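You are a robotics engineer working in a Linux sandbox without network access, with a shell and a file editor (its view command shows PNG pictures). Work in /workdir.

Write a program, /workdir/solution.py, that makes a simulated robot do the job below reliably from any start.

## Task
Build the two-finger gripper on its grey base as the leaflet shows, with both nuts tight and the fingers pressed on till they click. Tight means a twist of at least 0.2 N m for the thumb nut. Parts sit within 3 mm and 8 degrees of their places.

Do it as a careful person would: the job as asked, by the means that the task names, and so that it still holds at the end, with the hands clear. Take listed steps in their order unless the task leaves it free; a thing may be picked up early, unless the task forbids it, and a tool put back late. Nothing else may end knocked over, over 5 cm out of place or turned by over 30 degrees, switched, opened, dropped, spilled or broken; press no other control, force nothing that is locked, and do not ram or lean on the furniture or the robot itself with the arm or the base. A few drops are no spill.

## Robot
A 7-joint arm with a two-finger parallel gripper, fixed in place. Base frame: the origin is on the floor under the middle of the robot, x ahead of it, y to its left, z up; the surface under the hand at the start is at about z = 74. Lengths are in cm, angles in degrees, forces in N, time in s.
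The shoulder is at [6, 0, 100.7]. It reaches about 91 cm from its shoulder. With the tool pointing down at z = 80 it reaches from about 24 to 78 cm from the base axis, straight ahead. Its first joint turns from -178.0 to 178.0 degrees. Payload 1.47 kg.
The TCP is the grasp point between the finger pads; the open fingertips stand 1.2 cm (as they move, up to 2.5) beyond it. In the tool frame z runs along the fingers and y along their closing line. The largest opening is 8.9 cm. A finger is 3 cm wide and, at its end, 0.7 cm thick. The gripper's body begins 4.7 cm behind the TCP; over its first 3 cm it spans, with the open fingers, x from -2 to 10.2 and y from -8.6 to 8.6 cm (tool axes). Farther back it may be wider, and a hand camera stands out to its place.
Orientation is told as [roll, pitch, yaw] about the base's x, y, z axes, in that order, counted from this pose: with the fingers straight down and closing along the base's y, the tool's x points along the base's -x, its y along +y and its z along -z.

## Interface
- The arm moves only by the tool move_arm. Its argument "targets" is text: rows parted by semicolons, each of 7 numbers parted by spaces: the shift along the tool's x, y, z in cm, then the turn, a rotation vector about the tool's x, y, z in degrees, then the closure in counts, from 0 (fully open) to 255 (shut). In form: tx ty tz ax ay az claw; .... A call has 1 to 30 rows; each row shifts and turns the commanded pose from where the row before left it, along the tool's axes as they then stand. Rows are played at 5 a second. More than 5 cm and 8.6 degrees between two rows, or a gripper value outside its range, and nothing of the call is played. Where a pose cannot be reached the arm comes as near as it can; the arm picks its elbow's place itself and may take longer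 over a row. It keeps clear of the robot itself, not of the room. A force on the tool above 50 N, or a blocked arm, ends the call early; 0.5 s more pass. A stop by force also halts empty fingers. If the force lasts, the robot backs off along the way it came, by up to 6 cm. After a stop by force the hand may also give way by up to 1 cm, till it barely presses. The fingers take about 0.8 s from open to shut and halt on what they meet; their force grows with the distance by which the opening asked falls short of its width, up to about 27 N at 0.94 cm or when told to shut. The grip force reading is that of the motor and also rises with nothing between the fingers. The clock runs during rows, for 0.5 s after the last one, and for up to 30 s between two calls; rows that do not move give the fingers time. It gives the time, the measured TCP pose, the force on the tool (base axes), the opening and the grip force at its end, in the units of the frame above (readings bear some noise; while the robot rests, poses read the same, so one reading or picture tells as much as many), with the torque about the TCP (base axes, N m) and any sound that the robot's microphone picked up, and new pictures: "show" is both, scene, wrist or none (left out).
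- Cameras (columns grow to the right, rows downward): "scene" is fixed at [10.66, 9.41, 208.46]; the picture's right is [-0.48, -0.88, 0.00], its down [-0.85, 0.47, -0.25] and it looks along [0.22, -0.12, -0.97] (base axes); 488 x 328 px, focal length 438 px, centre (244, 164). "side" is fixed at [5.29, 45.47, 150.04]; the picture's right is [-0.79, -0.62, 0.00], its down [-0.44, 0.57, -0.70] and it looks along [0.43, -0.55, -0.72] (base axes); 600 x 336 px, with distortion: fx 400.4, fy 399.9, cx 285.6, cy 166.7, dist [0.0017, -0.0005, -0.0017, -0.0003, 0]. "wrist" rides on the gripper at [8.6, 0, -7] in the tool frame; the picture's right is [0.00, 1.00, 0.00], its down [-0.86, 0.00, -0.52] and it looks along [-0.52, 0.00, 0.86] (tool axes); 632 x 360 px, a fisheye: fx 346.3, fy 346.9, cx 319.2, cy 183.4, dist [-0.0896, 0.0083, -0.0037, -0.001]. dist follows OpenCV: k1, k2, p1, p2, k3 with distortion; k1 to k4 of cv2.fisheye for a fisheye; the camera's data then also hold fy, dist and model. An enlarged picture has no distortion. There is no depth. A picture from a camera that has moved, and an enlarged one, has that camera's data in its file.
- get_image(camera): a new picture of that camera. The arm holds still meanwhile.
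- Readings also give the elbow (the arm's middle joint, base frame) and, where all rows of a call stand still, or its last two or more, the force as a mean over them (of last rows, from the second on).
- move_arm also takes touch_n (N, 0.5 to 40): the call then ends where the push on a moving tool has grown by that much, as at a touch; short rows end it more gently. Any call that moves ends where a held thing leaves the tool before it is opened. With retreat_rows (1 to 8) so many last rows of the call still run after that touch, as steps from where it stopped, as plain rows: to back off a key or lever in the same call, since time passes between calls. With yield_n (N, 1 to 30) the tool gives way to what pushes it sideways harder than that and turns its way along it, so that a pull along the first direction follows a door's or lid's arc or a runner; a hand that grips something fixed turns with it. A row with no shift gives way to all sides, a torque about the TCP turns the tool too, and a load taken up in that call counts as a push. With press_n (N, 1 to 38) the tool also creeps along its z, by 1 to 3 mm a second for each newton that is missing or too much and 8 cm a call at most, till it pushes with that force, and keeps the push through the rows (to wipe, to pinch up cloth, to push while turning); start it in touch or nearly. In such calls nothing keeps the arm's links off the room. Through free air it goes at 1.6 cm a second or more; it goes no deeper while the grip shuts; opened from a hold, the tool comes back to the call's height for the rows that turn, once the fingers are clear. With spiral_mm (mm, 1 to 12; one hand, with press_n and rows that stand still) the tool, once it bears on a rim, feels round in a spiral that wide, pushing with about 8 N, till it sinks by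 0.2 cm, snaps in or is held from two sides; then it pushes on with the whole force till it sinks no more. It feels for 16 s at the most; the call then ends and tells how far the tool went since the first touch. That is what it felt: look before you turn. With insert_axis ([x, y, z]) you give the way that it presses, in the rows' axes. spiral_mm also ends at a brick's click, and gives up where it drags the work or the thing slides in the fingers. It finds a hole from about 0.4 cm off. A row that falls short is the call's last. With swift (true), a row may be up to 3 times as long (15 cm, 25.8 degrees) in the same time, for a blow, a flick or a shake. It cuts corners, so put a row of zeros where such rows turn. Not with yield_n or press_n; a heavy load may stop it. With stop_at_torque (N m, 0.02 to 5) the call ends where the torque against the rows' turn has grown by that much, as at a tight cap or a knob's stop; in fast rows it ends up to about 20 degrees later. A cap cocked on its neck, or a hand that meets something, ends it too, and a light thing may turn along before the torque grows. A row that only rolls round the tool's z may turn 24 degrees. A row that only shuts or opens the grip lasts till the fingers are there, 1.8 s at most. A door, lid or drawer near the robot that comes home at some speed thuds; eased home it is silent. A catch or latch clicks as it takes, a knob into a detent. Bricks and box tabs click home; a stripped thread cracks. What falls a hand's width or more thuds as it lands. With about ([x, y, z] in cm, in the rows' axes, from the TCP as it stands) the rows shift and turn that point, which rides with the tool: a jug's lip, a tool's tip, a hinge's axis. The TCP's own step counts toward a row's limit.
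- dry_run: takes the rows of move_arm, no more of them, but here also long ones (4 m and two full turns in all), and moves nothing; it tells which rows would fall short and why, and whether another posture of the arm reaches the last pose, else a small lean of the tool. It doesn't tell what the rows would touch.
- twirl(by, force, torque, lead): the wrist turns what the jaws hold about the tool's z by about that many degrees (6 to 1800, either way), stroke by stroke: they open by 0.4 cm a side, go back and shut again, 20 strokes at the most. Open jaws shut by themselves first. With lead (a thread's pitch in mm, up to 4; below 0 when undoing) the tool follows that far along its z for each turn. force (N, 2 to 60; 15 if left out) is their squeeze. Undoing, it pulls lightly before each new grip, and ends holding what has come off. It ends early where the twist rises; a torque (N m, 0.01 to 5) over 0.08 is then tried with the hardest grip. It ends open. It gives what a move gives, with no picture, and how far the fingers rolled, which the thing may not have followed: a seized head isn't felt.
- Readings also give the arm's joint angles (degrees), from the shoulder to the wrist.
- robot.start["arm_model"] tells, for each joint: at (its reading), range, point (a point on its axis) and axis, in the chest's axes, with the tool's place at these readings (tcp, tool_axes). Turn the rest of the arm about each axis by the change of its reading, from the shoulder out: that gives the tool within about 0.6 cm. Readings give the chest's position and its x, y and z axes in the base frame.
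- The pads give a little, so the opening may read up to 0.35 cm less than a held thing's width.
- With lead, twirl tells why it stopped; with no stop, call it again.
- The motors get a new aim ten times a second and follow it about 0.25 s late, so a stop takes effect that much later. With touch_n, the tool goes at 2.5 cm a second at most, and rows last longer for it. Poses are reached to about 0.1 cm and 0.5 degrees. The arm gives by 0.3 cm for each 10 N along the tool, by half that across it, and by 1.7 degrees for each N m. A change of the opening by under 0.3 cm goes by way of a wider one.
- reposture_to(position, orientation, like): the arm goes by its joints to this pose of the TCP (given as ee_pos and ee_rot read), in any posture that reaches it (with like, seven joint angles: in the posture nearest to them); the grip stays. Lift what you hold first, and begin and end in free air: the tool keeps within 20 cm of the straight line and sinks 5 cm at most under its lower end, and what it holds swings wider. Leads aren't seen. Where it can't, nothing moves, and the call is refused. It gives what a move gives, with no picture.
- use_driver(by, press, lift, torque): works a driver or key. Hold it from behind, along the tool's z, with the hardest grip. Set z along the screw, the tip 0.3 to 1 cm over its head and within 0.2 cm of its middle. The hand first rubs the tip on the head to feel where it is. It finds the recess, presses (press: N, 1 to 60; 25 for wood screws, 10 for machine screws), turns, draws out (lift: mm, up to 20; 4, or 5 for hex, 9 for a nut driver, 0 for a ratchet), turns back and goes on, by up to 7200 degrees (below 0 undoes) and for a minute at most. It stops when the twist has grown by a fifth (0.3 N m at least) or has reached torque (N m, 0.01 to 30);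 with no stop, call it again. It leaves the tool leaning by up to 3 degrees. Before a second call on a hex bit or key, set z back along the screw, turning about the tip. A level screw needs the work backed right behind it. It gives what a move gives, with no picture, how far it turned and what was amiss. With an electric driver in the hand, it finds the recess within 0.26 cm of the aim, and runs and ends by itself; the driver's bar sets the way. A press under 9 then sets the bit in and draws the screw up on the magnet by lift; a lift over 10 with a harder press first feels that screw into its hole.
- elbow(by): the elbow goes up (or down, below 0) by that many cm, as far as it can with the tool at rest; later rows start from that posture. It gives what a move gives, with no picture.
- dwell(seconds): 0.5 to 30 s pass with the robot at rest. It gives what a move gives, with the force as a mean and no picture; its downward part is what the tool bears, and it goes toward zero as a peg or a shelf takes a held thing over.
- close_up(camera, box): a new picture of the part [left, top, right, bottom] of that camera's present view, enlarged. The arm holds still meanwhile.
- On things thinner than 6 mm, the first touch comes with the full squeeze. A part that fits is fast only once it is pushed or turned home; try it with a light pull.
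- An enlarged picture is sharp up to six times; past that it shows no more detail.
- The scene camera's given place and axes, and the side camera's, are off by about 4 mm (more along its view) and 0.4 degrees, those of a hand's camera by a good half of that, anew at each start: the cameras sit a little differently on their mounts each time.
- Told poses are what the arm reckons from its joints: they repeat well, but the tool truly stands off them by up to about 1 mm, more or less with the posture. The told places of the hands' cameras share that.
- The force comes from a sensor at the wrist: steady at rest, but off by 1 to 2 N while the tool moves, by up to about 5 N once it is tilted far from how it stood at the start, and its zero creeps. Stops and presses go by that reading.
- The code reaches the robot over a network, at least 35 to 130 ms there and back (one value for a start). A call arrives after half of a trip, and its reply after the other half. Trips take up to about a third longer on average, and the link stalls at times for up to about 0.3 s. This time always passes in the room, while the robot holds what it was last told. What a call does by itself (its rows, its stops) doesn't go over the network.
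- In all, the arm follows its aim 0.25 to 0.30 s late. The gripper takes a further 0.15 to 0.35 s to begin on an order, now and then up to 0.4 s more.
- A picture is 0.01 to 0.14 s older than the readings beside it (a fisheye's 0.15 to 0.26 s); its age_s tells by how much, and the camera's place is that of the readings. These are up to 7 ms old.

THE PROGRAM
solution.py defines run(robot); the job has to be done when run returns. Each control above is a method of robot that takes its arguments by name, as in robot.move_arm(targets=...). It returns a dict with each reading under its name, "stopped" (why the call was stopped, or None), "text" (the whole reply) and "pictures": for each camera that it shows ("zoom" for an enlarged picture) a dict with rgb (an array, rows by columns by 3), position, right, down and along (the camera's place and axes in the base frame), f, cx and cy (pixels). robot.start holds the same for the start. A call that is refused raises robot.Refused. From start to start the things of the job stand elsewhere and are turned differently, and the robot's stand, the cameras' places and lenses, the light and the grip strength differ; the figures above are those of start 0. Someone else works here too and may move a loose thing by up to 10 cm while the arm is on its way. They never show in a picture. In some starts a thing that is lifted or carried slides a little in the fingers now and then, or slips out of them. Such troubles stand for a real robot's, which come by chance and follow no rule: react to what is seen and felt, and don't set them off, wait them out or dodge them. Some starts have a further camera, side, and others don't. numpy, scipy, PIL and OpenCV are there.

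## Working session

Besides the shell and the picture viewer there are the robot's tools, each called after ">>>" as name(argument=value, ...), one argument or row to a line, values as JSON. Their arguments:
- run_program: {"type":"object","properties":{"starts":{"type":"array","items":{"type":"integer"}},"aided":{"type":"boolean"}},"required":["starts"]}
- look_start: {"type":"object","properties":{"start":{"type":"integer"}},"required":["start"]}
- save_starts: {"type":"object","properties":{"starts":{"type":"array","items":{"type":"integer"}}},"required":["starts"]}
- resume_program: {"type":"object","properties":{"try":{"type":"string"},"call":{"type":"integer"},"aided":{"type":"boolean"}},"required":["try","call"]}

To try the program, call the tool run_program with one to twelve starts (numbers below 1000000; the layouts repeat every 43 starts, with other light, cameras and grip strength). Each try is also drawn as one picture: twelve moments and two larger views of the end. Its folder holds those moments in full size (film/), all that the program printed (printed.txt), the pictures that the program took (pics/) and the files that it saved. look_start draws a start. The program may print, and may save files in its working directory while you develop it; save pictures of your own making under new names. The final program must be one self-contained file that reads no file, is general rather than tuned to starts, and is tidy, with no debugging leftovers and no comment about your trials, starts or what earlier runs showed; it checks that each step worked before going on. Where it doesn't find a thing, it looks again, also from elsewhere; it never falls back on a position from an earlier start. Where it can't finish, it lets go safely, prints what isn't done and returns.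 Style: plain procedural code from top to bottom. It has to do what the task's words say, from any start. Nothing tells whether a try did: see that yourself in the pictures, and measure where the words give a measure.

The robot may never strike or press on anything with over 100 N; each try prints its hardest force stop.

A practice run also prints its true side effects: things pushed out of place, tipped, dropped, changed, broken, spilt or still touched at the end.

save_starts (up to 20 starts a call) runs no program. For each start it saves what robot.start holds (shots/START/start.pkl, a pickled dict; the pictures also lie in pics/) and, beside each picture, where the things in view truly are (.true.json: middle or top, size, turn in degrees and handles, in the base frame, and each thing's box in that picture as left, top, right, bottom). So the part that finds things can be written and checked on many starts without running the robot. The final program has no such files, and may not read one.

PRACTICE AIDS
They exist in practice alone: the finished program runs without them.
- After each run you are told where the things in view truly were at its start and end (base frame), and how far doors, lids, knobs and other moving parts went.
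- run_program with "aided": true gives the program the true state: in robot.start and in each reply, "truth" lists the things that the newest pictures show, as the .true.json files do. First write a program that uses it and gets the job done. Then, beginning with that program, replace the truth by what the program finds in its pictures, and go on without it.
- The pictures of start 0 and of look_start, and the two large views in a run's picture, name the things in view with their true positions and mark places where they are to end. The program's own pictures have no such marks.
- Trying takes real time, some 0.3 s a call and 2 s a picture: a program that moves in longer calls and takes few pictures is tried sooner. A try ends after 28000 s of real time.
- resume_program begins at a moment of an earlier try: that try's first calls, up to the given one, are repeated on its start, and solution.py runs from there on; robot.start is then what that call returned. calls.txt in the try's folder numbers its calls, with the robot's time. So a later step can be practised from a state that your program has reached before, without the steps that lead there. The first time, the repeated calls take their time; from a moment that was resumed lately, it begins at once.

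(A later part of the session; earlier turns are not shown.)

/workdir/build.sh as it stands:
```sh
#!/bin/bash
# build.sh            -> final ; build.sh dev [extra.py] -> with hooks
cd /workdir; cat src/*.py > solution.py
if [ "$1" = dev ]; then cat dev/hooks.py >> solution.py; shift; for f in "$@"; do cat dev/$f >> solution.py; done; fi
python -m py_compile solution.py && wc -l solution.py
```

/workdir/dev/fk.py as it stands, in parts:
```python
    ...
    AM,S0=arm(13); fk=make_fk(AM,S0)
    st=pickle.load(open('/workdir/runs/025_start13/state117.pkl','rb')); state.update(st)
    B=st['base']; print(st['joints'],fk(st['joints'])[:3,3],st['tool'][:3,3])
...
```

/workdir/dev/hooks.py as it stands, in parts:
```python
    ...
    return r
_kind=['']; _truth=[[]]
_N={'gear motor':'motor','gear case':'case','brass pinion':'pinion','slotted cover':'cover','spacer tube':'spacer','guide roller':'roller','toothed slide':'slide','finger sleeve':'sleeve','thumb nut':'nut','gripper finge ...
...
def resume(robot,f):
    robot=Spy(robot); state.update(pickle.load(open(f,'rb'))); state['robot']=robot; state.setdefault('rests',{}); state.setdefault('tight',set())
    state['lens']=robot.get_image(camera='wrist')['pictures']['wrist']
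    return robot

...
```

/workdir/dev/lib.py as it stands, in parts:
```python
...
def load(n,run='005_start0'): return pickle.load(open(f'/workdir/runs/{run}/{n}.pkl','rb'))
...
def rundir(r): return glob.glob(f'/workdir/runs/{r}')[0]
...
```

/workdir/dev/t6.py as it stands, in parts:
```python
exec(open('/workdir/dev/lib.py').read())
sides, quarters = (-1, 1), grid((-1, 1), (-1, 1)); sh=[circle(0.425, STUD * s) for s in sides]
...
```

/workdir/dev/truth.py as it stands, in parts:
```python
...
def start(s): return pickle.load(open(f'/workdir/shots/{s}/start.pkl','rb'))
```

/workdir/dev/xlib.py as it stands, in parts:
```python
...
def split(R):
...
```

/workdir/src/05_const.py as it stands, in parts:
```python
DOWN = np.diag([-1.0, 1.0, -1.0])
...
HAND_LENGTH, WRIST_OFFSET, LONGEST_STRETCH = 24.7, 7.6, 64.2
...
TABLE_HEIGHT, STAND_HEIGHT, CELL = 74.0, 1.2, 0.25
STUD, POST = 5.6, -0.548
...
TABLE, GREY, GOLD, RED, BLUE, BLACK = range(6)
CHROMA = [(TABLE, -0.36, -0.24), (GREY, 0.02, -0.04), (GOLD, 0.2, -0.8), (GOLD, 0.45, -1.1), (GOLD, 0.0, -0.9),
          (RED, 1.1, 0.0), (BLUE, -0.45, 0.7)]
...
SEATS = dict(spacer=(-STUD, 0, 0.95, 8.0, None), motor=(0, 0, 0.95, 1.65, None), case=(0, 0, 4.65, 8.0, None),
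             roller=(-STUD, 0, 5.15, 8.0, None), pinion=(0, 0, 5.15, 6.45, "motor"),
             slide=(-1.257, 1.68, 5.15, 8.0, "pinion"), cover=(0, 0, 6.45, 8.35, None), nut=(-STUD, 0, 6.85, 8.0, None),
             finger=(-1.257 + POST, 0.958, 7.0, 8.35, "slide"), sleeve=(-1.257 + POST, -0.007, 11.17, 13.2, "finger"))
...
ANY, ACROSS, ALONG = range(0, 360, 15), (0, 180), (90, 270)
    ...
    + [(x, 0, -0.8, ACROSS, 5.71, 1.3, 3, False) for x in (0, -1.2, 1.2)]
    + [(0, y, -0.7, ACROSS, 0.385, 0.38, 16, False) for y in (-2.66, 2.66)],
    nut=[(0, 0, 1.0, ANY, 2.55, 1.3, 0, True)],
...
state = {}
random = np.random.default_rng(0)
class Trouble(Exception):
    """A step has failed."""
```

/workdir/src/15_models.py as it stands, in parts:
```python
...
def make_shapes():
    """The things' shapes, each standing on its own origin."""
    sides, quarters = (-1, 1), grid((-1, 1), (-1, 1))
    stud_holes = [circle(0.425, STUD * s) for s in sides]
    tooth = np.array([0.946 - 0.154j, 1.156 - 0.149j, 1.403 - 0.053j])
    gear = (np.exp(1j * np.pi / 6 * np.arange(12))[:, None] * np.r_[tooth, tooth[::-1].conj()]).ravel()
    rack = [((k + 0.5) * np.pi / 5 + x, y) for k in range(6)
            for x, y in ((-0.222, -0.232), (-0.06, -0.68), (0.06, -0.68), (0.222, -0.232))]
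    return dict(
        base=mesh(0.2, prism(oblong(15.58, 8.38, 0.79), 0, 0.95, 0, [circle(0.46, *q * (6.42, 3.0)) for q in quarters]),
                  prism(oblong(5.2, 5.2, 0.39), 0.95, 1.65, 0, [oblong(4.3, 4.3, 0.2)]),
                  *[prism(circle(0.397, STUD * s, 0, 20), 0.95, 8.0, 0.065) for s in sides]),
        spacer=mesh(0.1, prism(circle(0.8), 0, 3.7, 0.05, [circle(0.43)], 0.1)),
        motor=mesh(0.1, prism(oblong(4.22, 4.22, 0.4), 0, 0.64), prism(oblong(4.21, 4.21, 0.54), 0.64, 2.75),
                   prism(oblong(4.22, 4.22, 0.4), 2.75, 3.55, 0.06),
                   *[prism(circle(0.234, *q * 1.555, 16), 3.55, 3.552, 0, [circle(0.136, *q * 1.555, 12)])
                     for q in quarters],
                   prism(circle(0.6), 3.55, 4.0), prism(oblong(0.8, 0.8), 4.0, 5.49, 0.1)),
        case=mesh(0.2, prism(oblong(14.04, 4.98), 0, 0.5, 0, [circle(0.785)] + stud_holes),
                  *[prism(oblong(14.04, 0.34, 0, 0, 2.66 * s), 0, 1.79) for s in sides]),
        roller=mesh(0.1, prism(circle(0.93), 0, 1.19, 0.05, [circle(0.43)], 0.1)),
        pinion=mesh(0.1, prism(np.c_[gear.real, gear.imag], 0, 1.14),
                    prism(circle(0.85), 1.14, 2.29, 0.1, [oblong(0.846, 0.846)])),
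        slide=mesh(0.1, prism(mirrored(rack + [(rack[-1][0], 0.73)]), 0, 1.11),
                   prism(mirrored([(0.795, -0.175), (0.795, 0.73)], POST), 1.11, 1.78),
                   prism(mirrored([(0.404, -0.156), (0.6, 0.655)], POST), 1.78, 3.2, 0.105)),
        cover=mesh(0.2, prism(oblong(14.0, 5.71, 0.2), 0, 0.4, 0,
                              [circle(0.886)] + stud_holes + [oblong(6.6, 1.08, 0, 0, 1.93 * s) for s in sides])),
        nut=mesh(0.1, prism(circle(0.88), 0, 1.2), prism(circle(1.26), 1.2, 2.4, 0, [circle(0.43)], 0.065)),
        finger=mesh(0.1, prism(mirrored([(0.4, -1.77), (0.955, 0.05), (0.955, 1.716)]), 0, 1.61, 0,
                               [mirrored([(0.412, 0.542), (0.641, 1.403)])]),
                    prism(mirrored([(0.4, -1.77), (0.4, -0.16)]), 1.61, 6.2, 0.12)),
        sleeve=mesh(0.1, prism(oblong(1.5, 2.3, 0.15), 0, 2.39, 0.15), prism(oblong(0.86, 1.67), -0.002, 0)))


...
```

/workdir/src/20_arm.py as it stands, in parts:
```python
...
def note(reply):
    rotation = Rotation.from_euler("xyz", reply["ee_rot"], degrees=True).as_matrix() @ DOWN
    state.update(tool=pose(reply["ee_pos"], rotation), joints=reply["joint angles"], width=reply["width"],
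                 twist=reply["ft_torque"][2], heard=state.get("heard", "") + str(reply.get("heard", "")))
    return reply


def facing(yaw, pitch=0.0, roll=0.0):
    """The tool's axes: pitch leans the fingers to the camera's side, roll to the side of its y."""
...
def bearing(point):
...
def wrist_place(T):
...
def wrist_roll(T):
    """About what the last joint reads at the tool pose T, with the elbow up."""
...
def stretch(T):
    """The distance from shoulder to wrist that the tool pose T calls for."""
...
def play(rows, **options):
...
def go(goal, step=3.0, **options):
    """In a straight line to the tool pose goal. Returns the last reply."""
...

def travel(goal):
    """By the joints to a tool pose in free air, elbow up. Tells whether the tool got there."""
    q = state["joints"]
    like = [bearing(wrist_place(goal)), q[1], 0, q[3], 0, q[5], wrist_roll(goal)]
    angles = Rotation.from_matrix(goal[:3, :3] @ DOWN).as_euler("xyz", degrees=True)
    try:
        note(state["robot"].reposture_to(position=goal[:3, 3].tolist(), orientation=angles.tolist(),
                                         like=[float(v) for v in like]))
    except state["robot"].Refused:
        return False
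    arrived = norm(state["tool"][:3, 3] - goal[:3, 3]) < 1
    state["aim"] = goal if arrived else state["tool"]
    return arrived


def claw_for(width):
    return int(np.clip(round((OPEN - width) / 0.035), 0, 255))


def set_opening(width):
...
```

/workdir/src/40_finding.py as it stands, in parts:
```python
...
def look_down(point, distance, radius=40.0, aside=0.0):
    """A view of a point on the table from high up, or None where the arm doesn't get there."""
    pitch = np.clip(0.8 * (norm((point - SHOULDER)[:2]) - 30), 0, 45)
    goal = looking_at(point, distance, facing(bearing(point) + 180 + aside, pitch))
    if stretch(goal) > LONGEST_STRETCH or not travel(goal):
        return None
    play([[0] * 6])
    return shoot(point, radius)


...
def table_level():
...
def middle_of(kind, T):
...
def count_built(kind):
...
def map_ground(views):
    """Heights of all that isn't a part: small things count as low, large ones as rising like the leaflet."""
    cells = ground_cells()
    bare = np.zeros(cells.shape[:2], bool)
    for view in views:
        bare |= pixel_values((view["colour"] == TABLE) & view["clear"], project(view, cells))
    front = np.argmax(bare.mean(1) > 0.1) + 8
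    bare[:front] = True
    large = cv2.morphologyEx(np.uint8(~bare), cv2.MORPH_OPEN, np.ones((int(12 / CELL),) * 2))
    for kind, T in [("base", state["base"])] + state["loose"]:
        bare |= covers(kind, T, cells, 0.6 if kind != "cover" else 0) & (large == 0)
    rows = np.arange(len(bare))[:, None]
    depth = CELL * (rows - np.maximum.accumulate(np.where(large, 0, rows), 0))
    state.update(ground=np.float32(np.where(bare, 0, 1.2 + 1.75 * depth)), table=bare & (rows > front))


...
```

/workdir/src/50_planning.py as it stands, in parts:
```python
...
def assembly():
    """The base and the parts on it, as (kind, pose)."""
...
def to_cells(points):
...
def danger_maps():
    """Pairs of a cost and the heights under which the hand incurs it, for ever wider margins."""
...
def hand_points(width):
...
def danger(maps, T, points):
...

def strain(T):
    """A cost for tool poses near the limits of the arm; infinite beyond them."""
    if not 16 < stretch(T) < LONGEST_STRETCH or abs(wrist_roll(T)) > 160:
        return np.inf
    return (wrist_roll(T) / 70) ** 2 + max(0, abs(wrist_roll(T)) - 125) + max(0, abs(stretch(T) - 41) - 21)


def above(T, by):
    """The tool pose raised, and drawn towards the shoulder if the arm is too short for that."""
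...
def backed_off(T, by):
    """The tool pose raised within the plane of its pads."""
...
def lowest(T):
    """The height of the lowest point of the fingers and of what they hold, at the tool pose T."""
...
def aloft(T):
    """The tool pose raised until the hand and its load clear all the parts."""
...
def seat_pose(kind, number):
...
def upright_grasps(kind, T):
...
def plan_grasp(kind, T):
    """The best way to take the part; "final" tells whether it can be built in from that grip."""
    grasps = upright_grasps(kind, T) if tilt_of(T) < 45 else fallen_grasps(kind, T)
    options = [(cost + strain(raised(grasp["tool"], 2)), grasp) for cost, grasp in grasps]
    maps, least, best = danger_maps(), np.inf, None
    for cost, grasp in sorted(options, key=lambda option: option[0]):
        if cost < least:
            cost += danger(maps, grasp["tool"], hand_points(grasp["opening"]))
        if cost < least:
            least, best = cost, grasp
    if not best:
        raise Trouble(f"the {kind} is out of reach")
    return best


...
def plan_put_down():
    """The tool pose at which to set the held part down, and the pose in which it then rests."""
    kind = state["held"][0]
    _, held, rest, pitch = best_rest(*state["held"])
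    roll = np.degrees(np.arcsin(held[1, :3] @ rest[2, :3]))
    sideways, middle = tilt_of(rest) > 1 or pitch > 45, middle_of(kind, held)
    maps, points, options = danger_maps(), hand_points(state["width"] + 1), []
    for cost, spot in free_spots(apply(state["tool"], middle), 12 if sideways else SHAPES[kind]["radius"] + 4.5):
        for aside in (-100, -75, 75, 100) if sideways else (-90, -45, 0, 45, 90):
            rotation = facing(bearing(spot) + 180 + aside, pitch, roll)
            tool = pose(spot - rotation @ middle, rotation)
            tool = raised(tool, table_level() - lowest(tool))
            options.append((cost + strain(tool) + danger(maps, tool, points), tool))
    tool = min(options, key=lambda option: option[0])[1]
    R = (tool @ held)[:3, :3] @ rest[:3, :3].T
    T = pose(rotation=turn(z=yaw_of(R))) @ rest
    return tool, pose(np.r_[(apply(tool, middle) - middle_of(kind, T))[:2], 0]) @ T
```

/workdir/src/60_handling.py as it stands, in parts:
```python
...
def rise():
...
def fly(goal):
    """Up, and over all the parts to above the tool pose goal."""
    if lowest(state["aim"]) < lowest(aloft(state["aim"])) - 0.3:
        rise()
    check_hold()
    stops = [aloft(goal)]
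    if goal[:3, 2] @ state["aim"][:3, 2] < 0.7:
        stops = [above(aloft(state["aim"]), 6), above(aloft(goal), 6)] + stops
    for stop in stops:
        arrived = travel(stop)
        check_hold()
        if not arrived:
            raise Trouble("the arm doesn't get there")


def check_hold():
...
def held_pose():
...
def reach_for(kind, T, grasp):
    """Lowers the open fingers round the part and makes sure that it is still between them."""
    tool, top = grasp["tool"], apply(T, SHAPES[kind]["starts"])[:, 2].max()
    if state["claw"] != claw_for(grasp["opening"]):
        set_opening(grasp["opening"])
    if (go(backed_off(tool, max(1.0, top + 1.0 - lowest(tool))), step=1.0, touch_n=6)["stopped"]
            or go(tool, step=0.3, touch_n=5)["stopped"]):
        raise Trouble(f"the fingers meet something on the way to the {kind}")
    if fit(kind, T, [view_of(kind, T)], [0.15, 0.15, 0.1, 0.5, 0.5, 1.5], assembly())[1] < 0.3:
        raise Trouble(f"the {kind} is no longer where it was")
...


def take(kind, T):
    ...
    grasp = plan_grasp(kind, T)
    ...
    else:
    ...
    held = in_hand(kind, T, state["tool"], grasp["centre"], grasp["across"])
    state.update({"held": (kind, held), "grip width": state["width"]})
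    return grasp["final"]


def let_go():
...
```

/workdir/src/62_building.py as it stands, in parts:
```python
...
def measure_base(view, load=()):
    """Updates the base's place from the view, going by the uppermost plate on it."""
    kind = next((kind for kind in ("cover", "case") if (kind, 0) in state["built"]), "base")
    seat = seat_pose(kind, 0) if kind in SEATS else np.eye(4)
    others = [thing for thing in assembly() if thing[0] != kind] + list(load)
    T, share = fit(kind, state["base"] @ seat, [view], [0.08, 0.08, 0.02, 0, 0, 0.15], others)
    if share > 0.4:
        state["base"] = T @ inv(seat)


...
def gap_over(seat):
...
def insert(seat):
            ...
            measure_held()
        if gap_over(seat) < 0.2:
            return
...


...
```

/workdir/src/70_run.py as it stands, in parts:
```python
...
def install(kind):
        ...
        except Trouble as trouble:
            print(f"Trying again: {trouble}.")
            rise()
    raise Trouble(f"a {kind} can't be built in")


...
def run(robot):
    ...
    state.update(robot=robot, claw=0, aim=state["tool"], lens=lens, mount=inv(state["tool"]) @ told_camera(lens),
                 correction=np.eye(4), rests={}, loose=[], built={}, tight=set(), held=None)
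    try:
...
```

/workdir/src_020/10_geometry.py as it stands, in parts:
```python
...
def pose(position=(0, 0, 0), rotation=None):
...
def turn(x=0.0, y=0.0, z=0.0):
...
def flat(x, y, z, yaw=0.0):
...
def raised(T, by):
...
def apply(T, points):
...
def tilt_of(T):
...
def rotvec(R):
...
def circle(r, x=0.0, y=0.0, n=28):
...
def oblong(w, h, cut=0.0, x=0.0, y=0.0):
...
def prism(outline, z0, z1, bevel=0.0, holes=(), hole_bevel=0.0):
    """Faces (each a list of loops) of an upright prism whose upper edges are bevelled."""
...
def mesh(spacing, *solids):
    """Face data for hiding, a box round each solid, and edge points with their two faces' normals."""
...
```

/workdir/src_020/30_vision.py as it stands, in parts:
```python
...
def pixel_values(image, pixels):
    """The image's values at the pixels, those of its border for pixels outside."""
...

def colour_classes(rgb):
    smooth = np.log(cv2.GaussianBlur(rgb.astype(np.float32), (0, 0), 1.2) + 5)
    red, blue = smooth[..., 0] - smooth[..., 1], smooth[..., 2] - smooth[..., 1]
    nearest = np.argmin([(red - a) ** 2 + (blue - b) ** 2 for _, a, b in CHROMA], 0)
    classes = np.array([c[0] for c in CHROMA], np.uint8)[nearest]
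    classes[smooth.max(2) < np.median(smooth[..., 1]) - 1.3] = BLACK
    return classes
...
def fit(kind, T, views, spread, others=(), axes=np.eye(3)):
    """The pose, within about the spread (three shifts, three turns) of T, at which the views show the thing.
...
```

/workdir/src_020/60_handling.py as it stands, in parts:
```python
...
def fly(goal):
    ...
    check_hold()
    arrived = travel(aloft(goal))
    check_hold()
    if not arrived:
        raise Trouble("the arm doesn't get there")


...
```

```bash
cd /workdir; cp -r src src_025
python - <<'E'
import re
def sub(f,a,b,n=1):
    s=open('src/'+f).read(); assert s.count(a)>=1,(f,a); open('src/'+f,'w').write(s.replace(a,b) if n==0 else s.replace(a,b,n))
# constants
sub('05_const.py','(0, y, -0.7, ACROSS, 0.385','(0, y, -0.25, ACROSS, 0.385')
sub('05_const.py','''CHROMA = [(TABLE''','''TABLE_TINT = (-0.25, -0.19)
CHROMA = [(TABLE''')
# models
sub('15_models.py','''    return dict(
        base=mesh(0.2, prism(oblong(15.58, 8.38, 0.79), 0, 0.95, 0, [circle(0.46, *q * (6.42, 3.0)) for q in quarters]),
                  prism(oblong(5.2, 5.2, 0.39), 0.95, 1.65, 0, [oblong(4.3, 4.3, 0.2)]),
                  *[prism(circle(0.397, STUD * s, 0, 20), 0.95, 8.0, 0.065) for s in sides]),
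''','''    base = [prism(oblong(15.58, 8.38, 0.79), 0, 0.95, 0, [circle(0.46, *q * (6.42, 3.0)) for q in quarters]),
            prism(oblong(5.2, 5.2, 0.39), 0.95, 1.65, 0, [oblong(4.3, 4.3, 0.2)]),
            *[prism(circle(0.397, STUD * s, 0, 20), 0.95, 8.0, 0.065) for s in sides]]

    def case(z):
        return [prism(oblong(14.04, 4.98), z, z + 0.5, 0, [circle(0.785)] + stud_holes),
                *[prism(oblong(14.04, 0.34, 0, 0, 2.66 * s), z, z + 1.79) for s in sides]]

    def cover(z):
        slots = [oblong(6.6, 1.08, 0, 0, 1.93 * s) for s in sides]
        return [prism(oblong(14.0, 5.71, 0.2), z, z + 0.4, 0, [circle(0.886)] + stud_holes + slots)]

    return dict(
        base=mesh(0.2, *base), case=mesh(0.2, *case(0)), cover=mesh(0.2, *cover(0)),
        base_to_case=mesh(0.2, *base, *case(SEATS["case"][2])),
        base_to_cover=mesh(0.2, *base, *case(SEATS["case"][2]), *cover(SEATS["cover"][2])),
''')
sub('15_models.py','''        case=mesh(0.2, prism(oblong(14.04, 4.98), 0, 0.5, 0, [circle(0.785)] + stud_holes),
                  *[prism(oblong(14.04, 0.34, 0, 0, 2.66 * s), 0, 1.79) for s in sides]),
''','')
sub('15_models.py','''        cover=mesh(0.2, prism(oblong(14.0, 5.71, 0.2), 0, 0.4, 0,
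                              [circle(0.886)] + stud_holes + [oblong(6.6, 1.08, 0, 0, 1.93 * s) for s in sides])),
''','')
# arm
s=open('src/20_arm.py').read(); a=s.index('def travel('); b=s.index('def claw_for')
s=s[:a]+'''def arm_pose(joints):
    """The tool pose at these joint angles."""
    model, T = state["arm"], state["chest"]
    for angle, zero, point, axis in zip(joints, model["at"], model["point"], model["axis"]):
        R = turn(*np.multiply(axis, angle - zero))
        T = T @ pose(point - R @ point, R)
    return T @ pose(model["tcp"], np.transpose(model["tool_axes"]))


def posture_for(T):
    """Joint angles that give the tool pose with the elbow up."""
    def errors(joints):
        there = arm_pose(joints)
        return np.r_[there[:3, 3] - T[:3, 3], 0.3 * rotvec(inv(there) @ T), 0.01 * joints[2], 0.003 * joints[4]]

    return least_squares(errors, [bearing(wrist_place(T)), 10, 0, 110, 0, 70, wrist_roll(T)], max_nfev=25).x


def travel(goal, detours=2):
    """By the joints to a tool pose in free air, by higher stops where need be. Tells whether the tool got there."""
    posture = posture_for(goal)
    path = [arm_pose(joints) for joints in np.linspace(state["joints"], posture, 11)]
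    if detours and not is_clear(path):
        stop = above(pose((path[0] + path[-1])[:3, 3] / 2, path[5][:3, :3]), 3)
        return travel(stop, detours - 1) and travel(goal, detours - 1)
    angles = Rotation.from_matrix(goal[:3, :3] @ DOWN).as_euler("xyz", degrees=True)
    try:
        reply = note(state["robot"].reposture_to(position=goal[:3, 3].tolist(), orientation=angles.tolist(),
                                                 like=posture.tolist()))
    except state["robot"].Refused:
        return False
    arrived = not reply["stopped"] and norm(state["tool"][:3, 3] - goal[:3, 3]) < 1
    state["aim"] = goal if arrived else state["tool"]
    return arrived


'''+s[b:]
open('src/20_arm.py','w').write(s)
# vision
sub('30_vision.py','''    nearest = np.argmin(''','''    dark = smooth.max(2) < np.median(smooth[..., 1]) - 1.3
    greenish = (red < -0.08) & (abs(blue - TABLE_TINT[1]) < 0.2) & ~dark
    if greenish.mean() > 0.15:
        red += TABLE_TINT[0] - np.median(red[greenish])
        blue += TABLE_TINT[1] - np.median(blue[greenish])
    nearest = np.argmin(''')
sub('30_vision.py','''    classes[smooth.max(2) < np.median(smooth[..., 1]) - 1.3] = BLACK''','''    classes[dark] = BLACK''')
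sub('30_vision.py','''def colour_classes(rgb):
''','''def colour_classes(rgb):
    """Each pixel's colour class, after taking out the cast that the table shows."""
''')
# finding
sub('40_finding.py','''    if stretch(goal) > LONGEST_STRETCH or not travel(goal):
        return None''','''    if stretch(goal) > LONGEST_STRETCH or risks([goal])[0] > 100 or not travel(goal):
        return None''')
sub('40_finding.py','''    """Heights of all that isn't a part: small things count as low, large ones as rising like the leaflet."""''','''    """Heights of all but the parts: small things are low, large ones rise like the leaflet, the table ends at walls."""''')
sub('40_finding.py','''    state.update(ground=np.float32(np.where(bare, 0, 1.2 + 1.75 * depth)), table=bare & (rows > front))''','''    state.update(ground=np.float32(np.where(bare, 0, 1.2 + 1.75 * depth)), table=bare & (rows > front))
    state["ground"][:, state["table"].mean(0) < 0.03] = 99''')
# planning
sub('50_planning.py','''def strain(T):''','''def risks(path):
    """The hand's danger at each of the tool poses; none is known before the ground is mapped."""
    if "ground" not in state:
        return [0] * len(path)
    maps, points = danger_maps(), hand_points(state["width"])
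    return [danger(maps, T, points) for T in path]


def is_clear(path):
    """Whether the hand, going through these tool poses, neither sags nor comes nearer to things than at the ends."""
    heights, dangers = [lowest(T) for T in path], risks(path)
    floor = min(heights[0], heights[-1], TABLE_HEIGHT + 16) - 0.6
    return min(heights) > floor and max(dangers) <= max(dangers[0], dangers[-1], 15)


def wariness(T):
    """A cost for tool poses that are like ones which have failed."""
    return sum(40 * np.exp(-(norm((T - failed)[:3, 3]) / 6) ** 2 - (norm(rotvec(inv(T) @ failed)) / 25) ** 2)
               for failed in state["failed"])


def strain(T):''')
sub('50_planning.py','''            cost += danger(maps, grasp["tool"], hand_points(grasp["opening"]))''','''            cost += danger(maps, grasp["tool"], hand_points(grasp["opening"])) + wariness(grasp["tool"])''')
sub('50_planning.py','''        raise Trouble(f"the {kind} is out of reach")
    return best''','''        raise Trouble(f"the {kind} is out of reach")
    state["plan"] = best["tool"]
    return best''')
sub('50_planning.py','''            options.append((cost + strain(tool) + danger(maps, tool, points), tool))
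    tool = min(options, key=lambda option: option[0])[1]''','''            options.append((cost + strain(tool) + danger(maps, tool, points) + wariness(tool), tool))
    tool = state["plan"] = min(options, key=lambda option: option[0])[1]''')
# handling
sub('60_handling.py','''    stops = [aloft(goal)]
    if goal[:3, 2] @ state["aim"][:3, 2] < 0.7:
        stops = [above(aloft(state["aim"]), 6), above(aloft(goal), 6)] + stops
    for stop in stops:
        arrived = travel(stop)
        check_hold()
        if not arrived:
            raise Trouble("the arm doesn't get there")
''','''    arrived = travel(aloft(goal))
    check_hold()
    if not arrived:
        raise Trouble("the arm doesn't get there")
''')
sub('60_handling.py','''    if (go(backed_off(tool, max(1.0, top + 1.0 - lowest(tool))), step=1.0, touch_n=6)["stopped"]
            or go(tool, step=0.3, touch_n=5)["stopped"]):
        raise''','''    if not go(backed_off(tool, max(1.0, top + 1.0 - lowest(tool))), step=1.0, touch_n=6)["stopped"]:
        go(tool, step=0.3, touch_n=5)
    if norm((state["aim"] - tool)[:3, 3]) > 0.25:
        raise''')
sub('60_handling.py','''"grip width": state["width"]})''','''"grip width": state["width"], "plan": None})''')
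sub('60_handling.py','''    check_hold()
    let_go()
    state["loose"].append((kind, T))
    rise()''','''    check_hold()
    if state["tool"][2, 3] > tool[2, 3] + 1:
        raise Trouble(f"the {kind} doesn't get down to the table")
    let_go()
    state["loose"].append((kind, T))
    state["plan"] = None
    rise()''')
# building
sub('62_building.py','''    """Updates the base's place from the view, going by the uppermost plate on it."""
    kind = next((kind for kind in ("cover", "case") if (kind, 0) in state["built"]), "base")
    seat = seat_pose(kind, 0) if kind in SEATS else np.eye(4)
    others = [thing for thing in assembly() if thing[0] != kind] + list(load)
    T, share = fit(kind, state["base"] @ seat, [view], [0.08, 0.08, 0.02, 0, 0, 0.15], others)
    if share > 0.4:
        state["base"] = T @ inv(seat)''','''    """Updates the base's place from the view, going also by the plates on it."""
    kind = next(("base_to_" + plate for plate in ("cover", "case") if count_built(plate)), "base")
    others = [thing for thing in assembly() if thing[0] not in ("base", "case", "cover")] + list(load)
    T, share = fit(kind, state["base"], [view], [0.08, 0.08, 0, 0, 0, 0.15], others)
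    if share > 0.4:
        state["base"] = T''')
sub('62_building.py','''        if gap_over(seat) < 0.2:''','''        if gap_over(seat) < 0.2 + 0.06 * attempt:''')
sub('70_run.py','''            print(f"Trying again: {trouble}.")
''','''            print(f"Trying again: {trouble}.")
            state["failed"] += [state["plan"]] * (state["plan"] is not None)
            state["plan"] = None
''')
sub('70_run.py','''                 correction=np.eye(4), rests={}, loose=[], built={}, tight=set(), held=None)''','''                 arm=robot.start["arm_model"], correction=np.eye(4), rests={}, loose=[], built={}, tight=set(),
                 chest=pose(robot.start["chest position"], np.transpose(robot.start["chest axes"])),
                 held=None, plan=None, failed=[])''')
E
cat >> dev/lib.py <<'E'
def setup(run,name):
    s=int(run.split('start')[1])%43; S0=pickle.load(open(f'/workdir/shots/{s}/start.pkl','rb'))
    state.update(failed=[],plan=None,rests={},arm=S0['arm_model'],chest=pose(S0['chest position'],np.transpose(S0['chest axes']))); state.update(pickle.load(open(f'{rundir(run)}/{name}.pkl','rb')))
E
cat > /tmp/t.py <<'E'
exec(open('/workdir/dev/lib.py').read())
setup('025_start13','state117'); B=state['base']
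class R:
    Refused=KeyError
    def reposture_to(s,position,orientation,like):
        P=[arm_pose(j) for j in np.linspace(state['joints'],like,11)]
        print(' repo',np.round(like),apply(inv(B),position).round(1),np.round([lowest(T)-74 for T in P],1),np.round(risks(P)))
        return {'ee_pos':position,'ee_rot':orientation,'joint angles':like,'width':state['width'],'ft_torque':[0,0,0],'stopped':None}
state['robot']=R()
goal=B@pose((5.84,-7.55,3.27),turn(29.7,29.7,-86.4))@pose(rotation=DOWN)
t=time.time(); print(travel(aloft(goal)),time.time()-t)
for k,T in list(state['loose']):
    L=state['loose']; state['loose']=[x for x in L if x[1] is not T]; g=plan_grasp(k,T); print(k); travel(aloft(g['tool'])); state['loose']=L
    travel(aloft(B@pose((0,0,10),facing(-90 if k<'p' else 180))))
E
cd dev; python /tmp/t.py | sed 's/  */ /g'
```

```text
 repo [ 34. 3. 0. 140. 92. 6. -100.] [ 5.8 -7.5 12.9] [ 9.9 9.5 9.6 10. 10.5 10.8 10.9 10.9 10.7 10.4 9.9] [0 0 0 0 0 0 0 0 0 0 0]
True 0.04131340980529785
cover
 repo [22. 58. -1. 49. -9. 62. 40.] [24.6 12.9 12.8] [ 9.9 11.7 13.2 14. 14.3 14. 13.3 12.3 11.2 10.4 9.9] [0 0 0 0 0 0 0 0 0 0 0]
 repo [ 37. 22. 0. 106. 0. 52. -8.] [ 0. 0. 12.5] [ 9.9 10. 10.2 10.3 10.4 10.4 10.4 10.4 10.3 10.1 9.9] [0 0 0 0 0 0 0 0 0 0 0]
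nut
 repo [ 70. 16. 0. 114. 0. 50. -65.] [-29.9 -7.8 12.5] [9.9 9.9 9.9 9.9 9.9 9.9 9.9 9.9 9.9 9.9 9.9] [0 0 0 0 0 0 0 0 0 0 0]
 repo [ 37. 22. 0. 106. 0. 52. -8.] [ 0. 0. 12.5] [9.9 9.9 9.9 9.9 9.9 9.9 9.9 9.9 9.9 9.9 9.9] [0 0 0 0 0 0 0 0 0 0 0]
nut
 repo [69. 31. 0. 92. 0. 57. -6.] [-31.7 0.4 12.5] [9.9 9.9 9.9 9.9 9.9 9.9 9.9 9.9 9.9 9.9 9.9] [0 0 0 0 0 0 0 0 0 0 0]
 repo [ 37. 22. 0. 106. 0. 52. -8.] [ 0. 0. 12.5] [9.9 9.9 9.9 9.9 9.9 9.9 9.9 9.9 9.9 9.9 9.9] [0 0 0 0 0 0 0 0 0 0 0]
finger
 repo [ 43. -13. -0. 149. 0. 44. 34.] [ -6.2 -19. 12.5] [ 9.9 10.3 10.7 10.9 11.1 11.1 11.1 10.9 10.7 10.3 9.9] [0 0 0 0 0 0 0 0 0 0 0]
 repo [ 37. 22. 0. 106. 0. 52. -8.] [ 0. 0. 12.5] [ 9.9 10.3 10.7 10.9 11.1 11.1 11.1 10.9 10.7 10.3 9.9] [0 0 0 0 0 0 0 0 0 0 0]
roller
 repo [ 34. 3. 0. 140. 92. 6. -101.] [ 5.8 -7.6 12.9] [ 9.9 9.9 10.1 10.6 11.1 11.5 11.7 11.7 11.4 10.8 9.9] [0 0 0 0 0 0 0 0 0 0 0]
 repo [ 37. 22. 0. 106. 0. 52. 82.] [ 0. 0. 12.5] [ 9.9 10.6 11.2 11.5 11.6 11.5 11.3 10.7 10.2 9.9 9.9] [0 0 0 0 0 0 0 0 0 0 0]
roller
 repo [ 64. 18. 0. 112. 0. 50. 49.] [-25. -4.7 12.5] [9.9 9.9 9.9 9.9 9.9 9.9 9.9 9.9 9.9 9.9 9.9] [0 0 0 0 0 0 0 0 0 0 0]
 repo [ 37. 22. 0. 106. 0. 52. 82.] [ 0. 0. 12.5] [9.9 9.9 9.9 9.9 9.9 9.9 9.9 9.9 9.9 9.9 9.9] [0 0 0 0 0 0 0 0 0 0 0]
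sleeve
 repo [ 45. -8. -0. 148. 15. 29. -44.] [ -9.2 -13.1 12.8] [ 9.9 10.1 10.3 10.4 10.5 10.5 10.5 10.4 10.2 10.1 9.9] [0 0 0 0 0 0 0 0 0 0 0]
 repo [ 37. 22. 0. 106. 0. 52. 82.] [ 0. 0. 12.5] [ 9.9 10.1 10.2 10.4 10.5 10.5 10.5 10.4 10.3 10.1 9.9] [0 0 0 0 0 0 0 0 0 0 0]
slide
 repo [ 26. 1. 0. 135. 0. 45. -44.] [ 6.1 -14.2 12.5] [ 9.9 10. 10.1 10.2 10.3 10.3 10.3 10.2 10.2 10. 9.9] [0 0 0 0 0 0 0 0 0 0 0]
 repo [ 37. 22. 0. 106. 0. 52. 82.] [ 0. 0. 12.5] [ 9.9 10. 10.2 10.2 10.3 10.3 10.3 10.2 10.1 10. 9.9] [0 0 0 0 0 0 0 0 0 0 0]
sleeve
 repo [ 40. 1. 0. 134. 0. 45. -3.] [ -3.8 -11.7 12.5] [ 9.9 10. 10.1 10.2 10.3 10.3 10.3 10.2 10.1 10. 9.9] [0 0 0 0 0 0 0 0 0 0 0]
 repo [ 37. 22. 0. 106. 0. 52. 82.] [ 0. 0. 12.5] [ 9.9 10. 10.1 10.2 10.3 10.3 10.3 10.2 10.1 10. 9.9] [0 0 0 0 0 0 0 0 0 0 0]
finger
 repo [ 63. -6. -0. 142. 0. 44. 80.] [-19.5 -17.3 12.5] [ 9.9 10.1 10.4 10.5 10.6 10.6 10.6 10.5 10.4 10.2 9.9] [0 0 0 0 0 0 0 0 0 0 0]
 repo [ 37. 22. 0. 106. 0. 52. -8.] [ 0. 0. 12.5] [ 9.9 10.2 10.4 10.5 10.6 10.6 10.6 10.5 10.4 10.1 9.9] [0 0 0 0 0 0 0 0 0 0 0]
slide
 repo [ 9. 34. 0. 87. 0. 59. -35.] [28.8 -4.8 12.5] [ 9.9 9.9 9.9 10. 10. 10. 10. 10. 9.9 9.9 9.9] [0 0 0 0 0 0 0 0 0 0 0]
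 repo [ 37. 22. 0. 106. 0. 52. 82.] [ 0. 0. 12.5] [ 9.9 9.9 9.9 10. 10. 10. 10. 10. 9.9 9.9 9.9] [0 0 0 0 0 0 0 0 0 0 0]
pinion
 repo [ 10. 20. 0. 109. 0. 51. -1.] [ 23.5 -10.4 12.5] [9.9 9.9 9.9 9.9 9.9 9.9 9.9 9.9 9.9 9.9 9.9] [0 0 0 0 0 0 0 0 0 0 0]
 repo [ 37. 22. 0. 106. 0. 52. 82.] [ 0. 0. 12.5] [9.9 9.9 9.9 9.9 9.9 9.9 9.9 9.9 9.9 9.9 9.9] [0 0 0 0 0 0 0 0 0 0 0]
```

```bash
cd /workdir/dev; cat > /tmp/t.py <<'E'
exec(open('/workdir/dev/lib.py').read())
setup('025_start13','state117'); B=state['base']
L=state['loose']; k,T=[x for x in L if x[0]=='roller'][0]; state['loose']=[x for x in L if x[1] is not T]; maps=danger_maps()
print([(k,apply(inv(B),t[:3,3]).round(1)[:2].tolist()) for k,t in L])
for c,g in upright_grasps(k,T):
    if g['final']: 
        P=apply(g['tool'],hand_points(g['opening'])); hit=P[P[:,2]<pixel_values(maps[1][1],to_cells(P))]
        print(round(wrist_roll(g['tool'])),round(c,1),round(strain(g['tool']),1),round(danger(maps,g['tool'],hand_points(g['opening']))),apply(inv(B),hit[:2]).round(1).tolist())
E
python /tmp/t.py
```

```text
[('cover', [24.3, 12.8]), ('nut', [-29.9, -7.8]), ('nut', [-31.7, 0.4]), ('finger', [-5.5, -19.6]), ('roller', [5.8, -6.7]), ('roller', [-25.0, -4.7]), ('sleeve', [-9.1, -13.3]), ('slide', [5.8, -13.1]), ('sleeve', [-3.8, -11.7]), ('finger', [-19.1, -18.2]), ('slide', [29.1, -3.7]), ('pinion', [23.5, -10.4])]
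-151 0.2 30.4 535 [[5.8, -4.5, 1.1], [5.8, -4.5, 0.4]]
-166 0.2 inf 439 [[5.2, -4.6, 1.1], [5.2, -4.6, 0.4]]
179 0.2 inf 42 []
164 0.2 inf 14 []
149 0.2 28.8 40 []
134 0.2 12.9 370 [[6.5, -4.6, 1.1], [6.5, -4.6, 0.4]]
119 0.2 2.9 386 [[5.9, -4.5, 1.1], [5.9, -4.5, 0.4]]
104 0.2 2.2 451 [[5.3, -4.6, 1.1], [5.3, -4.6, 0.4]]
89 0.2 1.6 550 [[4.9, -4.6, 1.1], [4.9, -4.6, 0.4]]
74 0.2 1.1 333 [[4.3, -4.4, 1.1], [4.3, -4.4, 0.4]]
59 0.2 0.7 633 [[6.8, -4.6, 1.1], [6.8, -4.6, 0.4]]
44 0.2 0.4 586 [[6.3, -4.6, 1.1], [6.3, -4.6, 0.4]]
29 0.2 0.2 536 [[5.8, -4.5, 1.1], [5.8, -4.5, 0.4]]
14 0.2 0.0 451 [[5.2, -4.6, 1.1], [5.2, -4.6, 0.4]]
-1 0.2 0.0 355 [[5.2, -0.0, 7.6], [6.3, -0.3, 7.6]]
-16 0.2 0.1 345 [[5.8, -0.4, 7.6]]
-31 0.2 0.2 351 [[5.3, -0.3, 7.6]]
-46 0.2 0.4 381 [[4.6, -9.1, 1.1], [4.6, -9.1, 0.4]]
-61 0.2 0.8 389 [[5.9, -4.5, 1.1], [5.9, -4.5, 0.4]]
-76 0.2 1.2 452 [[5.3, -4.6, 1.1], [5.3, -4.6, 0.4]]
-91 0.2 1.7 551 [[4.9, -4.6, 1.1], [4.9, -4.6, 0.4]]
-106 0.2 2.3 333 [[7.3, -4.4, 1.1], [7.3, -4.4, 0.4]]
-121 0.2 3.0 633 [[6.8, -4.6, 1.1], [6.8, -4.6, 0.4]]
-136 0.2 14.5 586 [[6.3, -4.6, 1.1], [6.3, -4.6, 0.4]]
```

```bash
cd /workdir; python - <<'E'
def sub(f,a,b):
    s=open('src/'+f).read(); assert s.count(a)>=1,(f,a); open('src/'+f,'w').write(s.replace(a,b,1))
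sub('50_planning.py','''    if not 16 < stretch(T) < LONGEST_STRETCH or abs(wrist_roll(T)) > 160:
        return np.inf
    return (wrist_roll(T) / 70) ** 2 + max(0, abs(wrist_roll(T)) - 125) + max(0, abs(stretch(T) - 41) - 21)''','''    twisted = abs(wrist_roll(T)) + 0.3 * (180 - tilt_of(T))
    if not 16 < stretch(T) < LONGEST_STRETCH or twisted > 168:
        return np.inf
    return (twisted / 70) ** 2 + max(0, twisted - 145) + max(0, abs(stretch(T) - 41) - 21)''')
E
cat > dev/x7.py <<'E'
# drop parts over the assembly on purpose
import os
_rg=[None]; _dropped={}
_line_up=line_up
def line_up(number,yaw):
    kind=state['held'][0]
    if _rg[0] is None: _rg[0]=np.random.default_rng(int(abs(state['base'][0,3])*1000)+SEED)
    rg=_rg[0]; key=(kind,count_built(kind))
    if key in _dropped or rg.random()>PDROP.get(kind,.3):
        _dropped[key]=1; return _line_up(number,yaw)
    _dropped[key]=1
    seat=state['base']@seat_pose(kind,number)@flat(0,0,0,yaw)
    hover=raised(seat,table_level()+SEATS[kind][3]+.6-seat[2,3])@inv(state['held'][1])
    if rg.random()<.35: fly(hover); go(hover,step=1.0,touch_n=6); how='hover'
    else: fly(pose(np.r_[rg.normal(0,1.5,2),0])@hover); how='aloft'
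    L('DROP',kind,how,apply(inv(state['base']),middle_of(kind,held_pose())).round(1))
    set_opening(state['width']+.8); play([[0]*6]*5)
    state.update({"last place": middle_of(kind, held_pose()), "held": None})
    raise Trouble(f'dropped {kind}')
SEED=0; PDROP=dict(spacer=.1,motor=.2,case=.25,roller=.25,pinion=.35,slide=.35,cover=.5,nut=.4,finger=.5,sleeve=.5)
E
python - <<'E'
s=open('/workdir/dev/hooks.py').read()
s=s.replace("state.setdefault('tight',set())","state.setdefault('tight',set()); state.setdefault('failed',[]); state.setdefault('plan',None)")
s=s.replace("_kind=['']; _truth","_travel=travel\ndef travel(goal,detours=2):\n    if detours<2: L('   detour',detours)\n    return _travel(goal,detours)\n_kind=['']; _truth")
open('/workdir/dev/hooks.py','w').write(s)
E
./build.sh dev x7.py
```

```text
1595 solution.py
```

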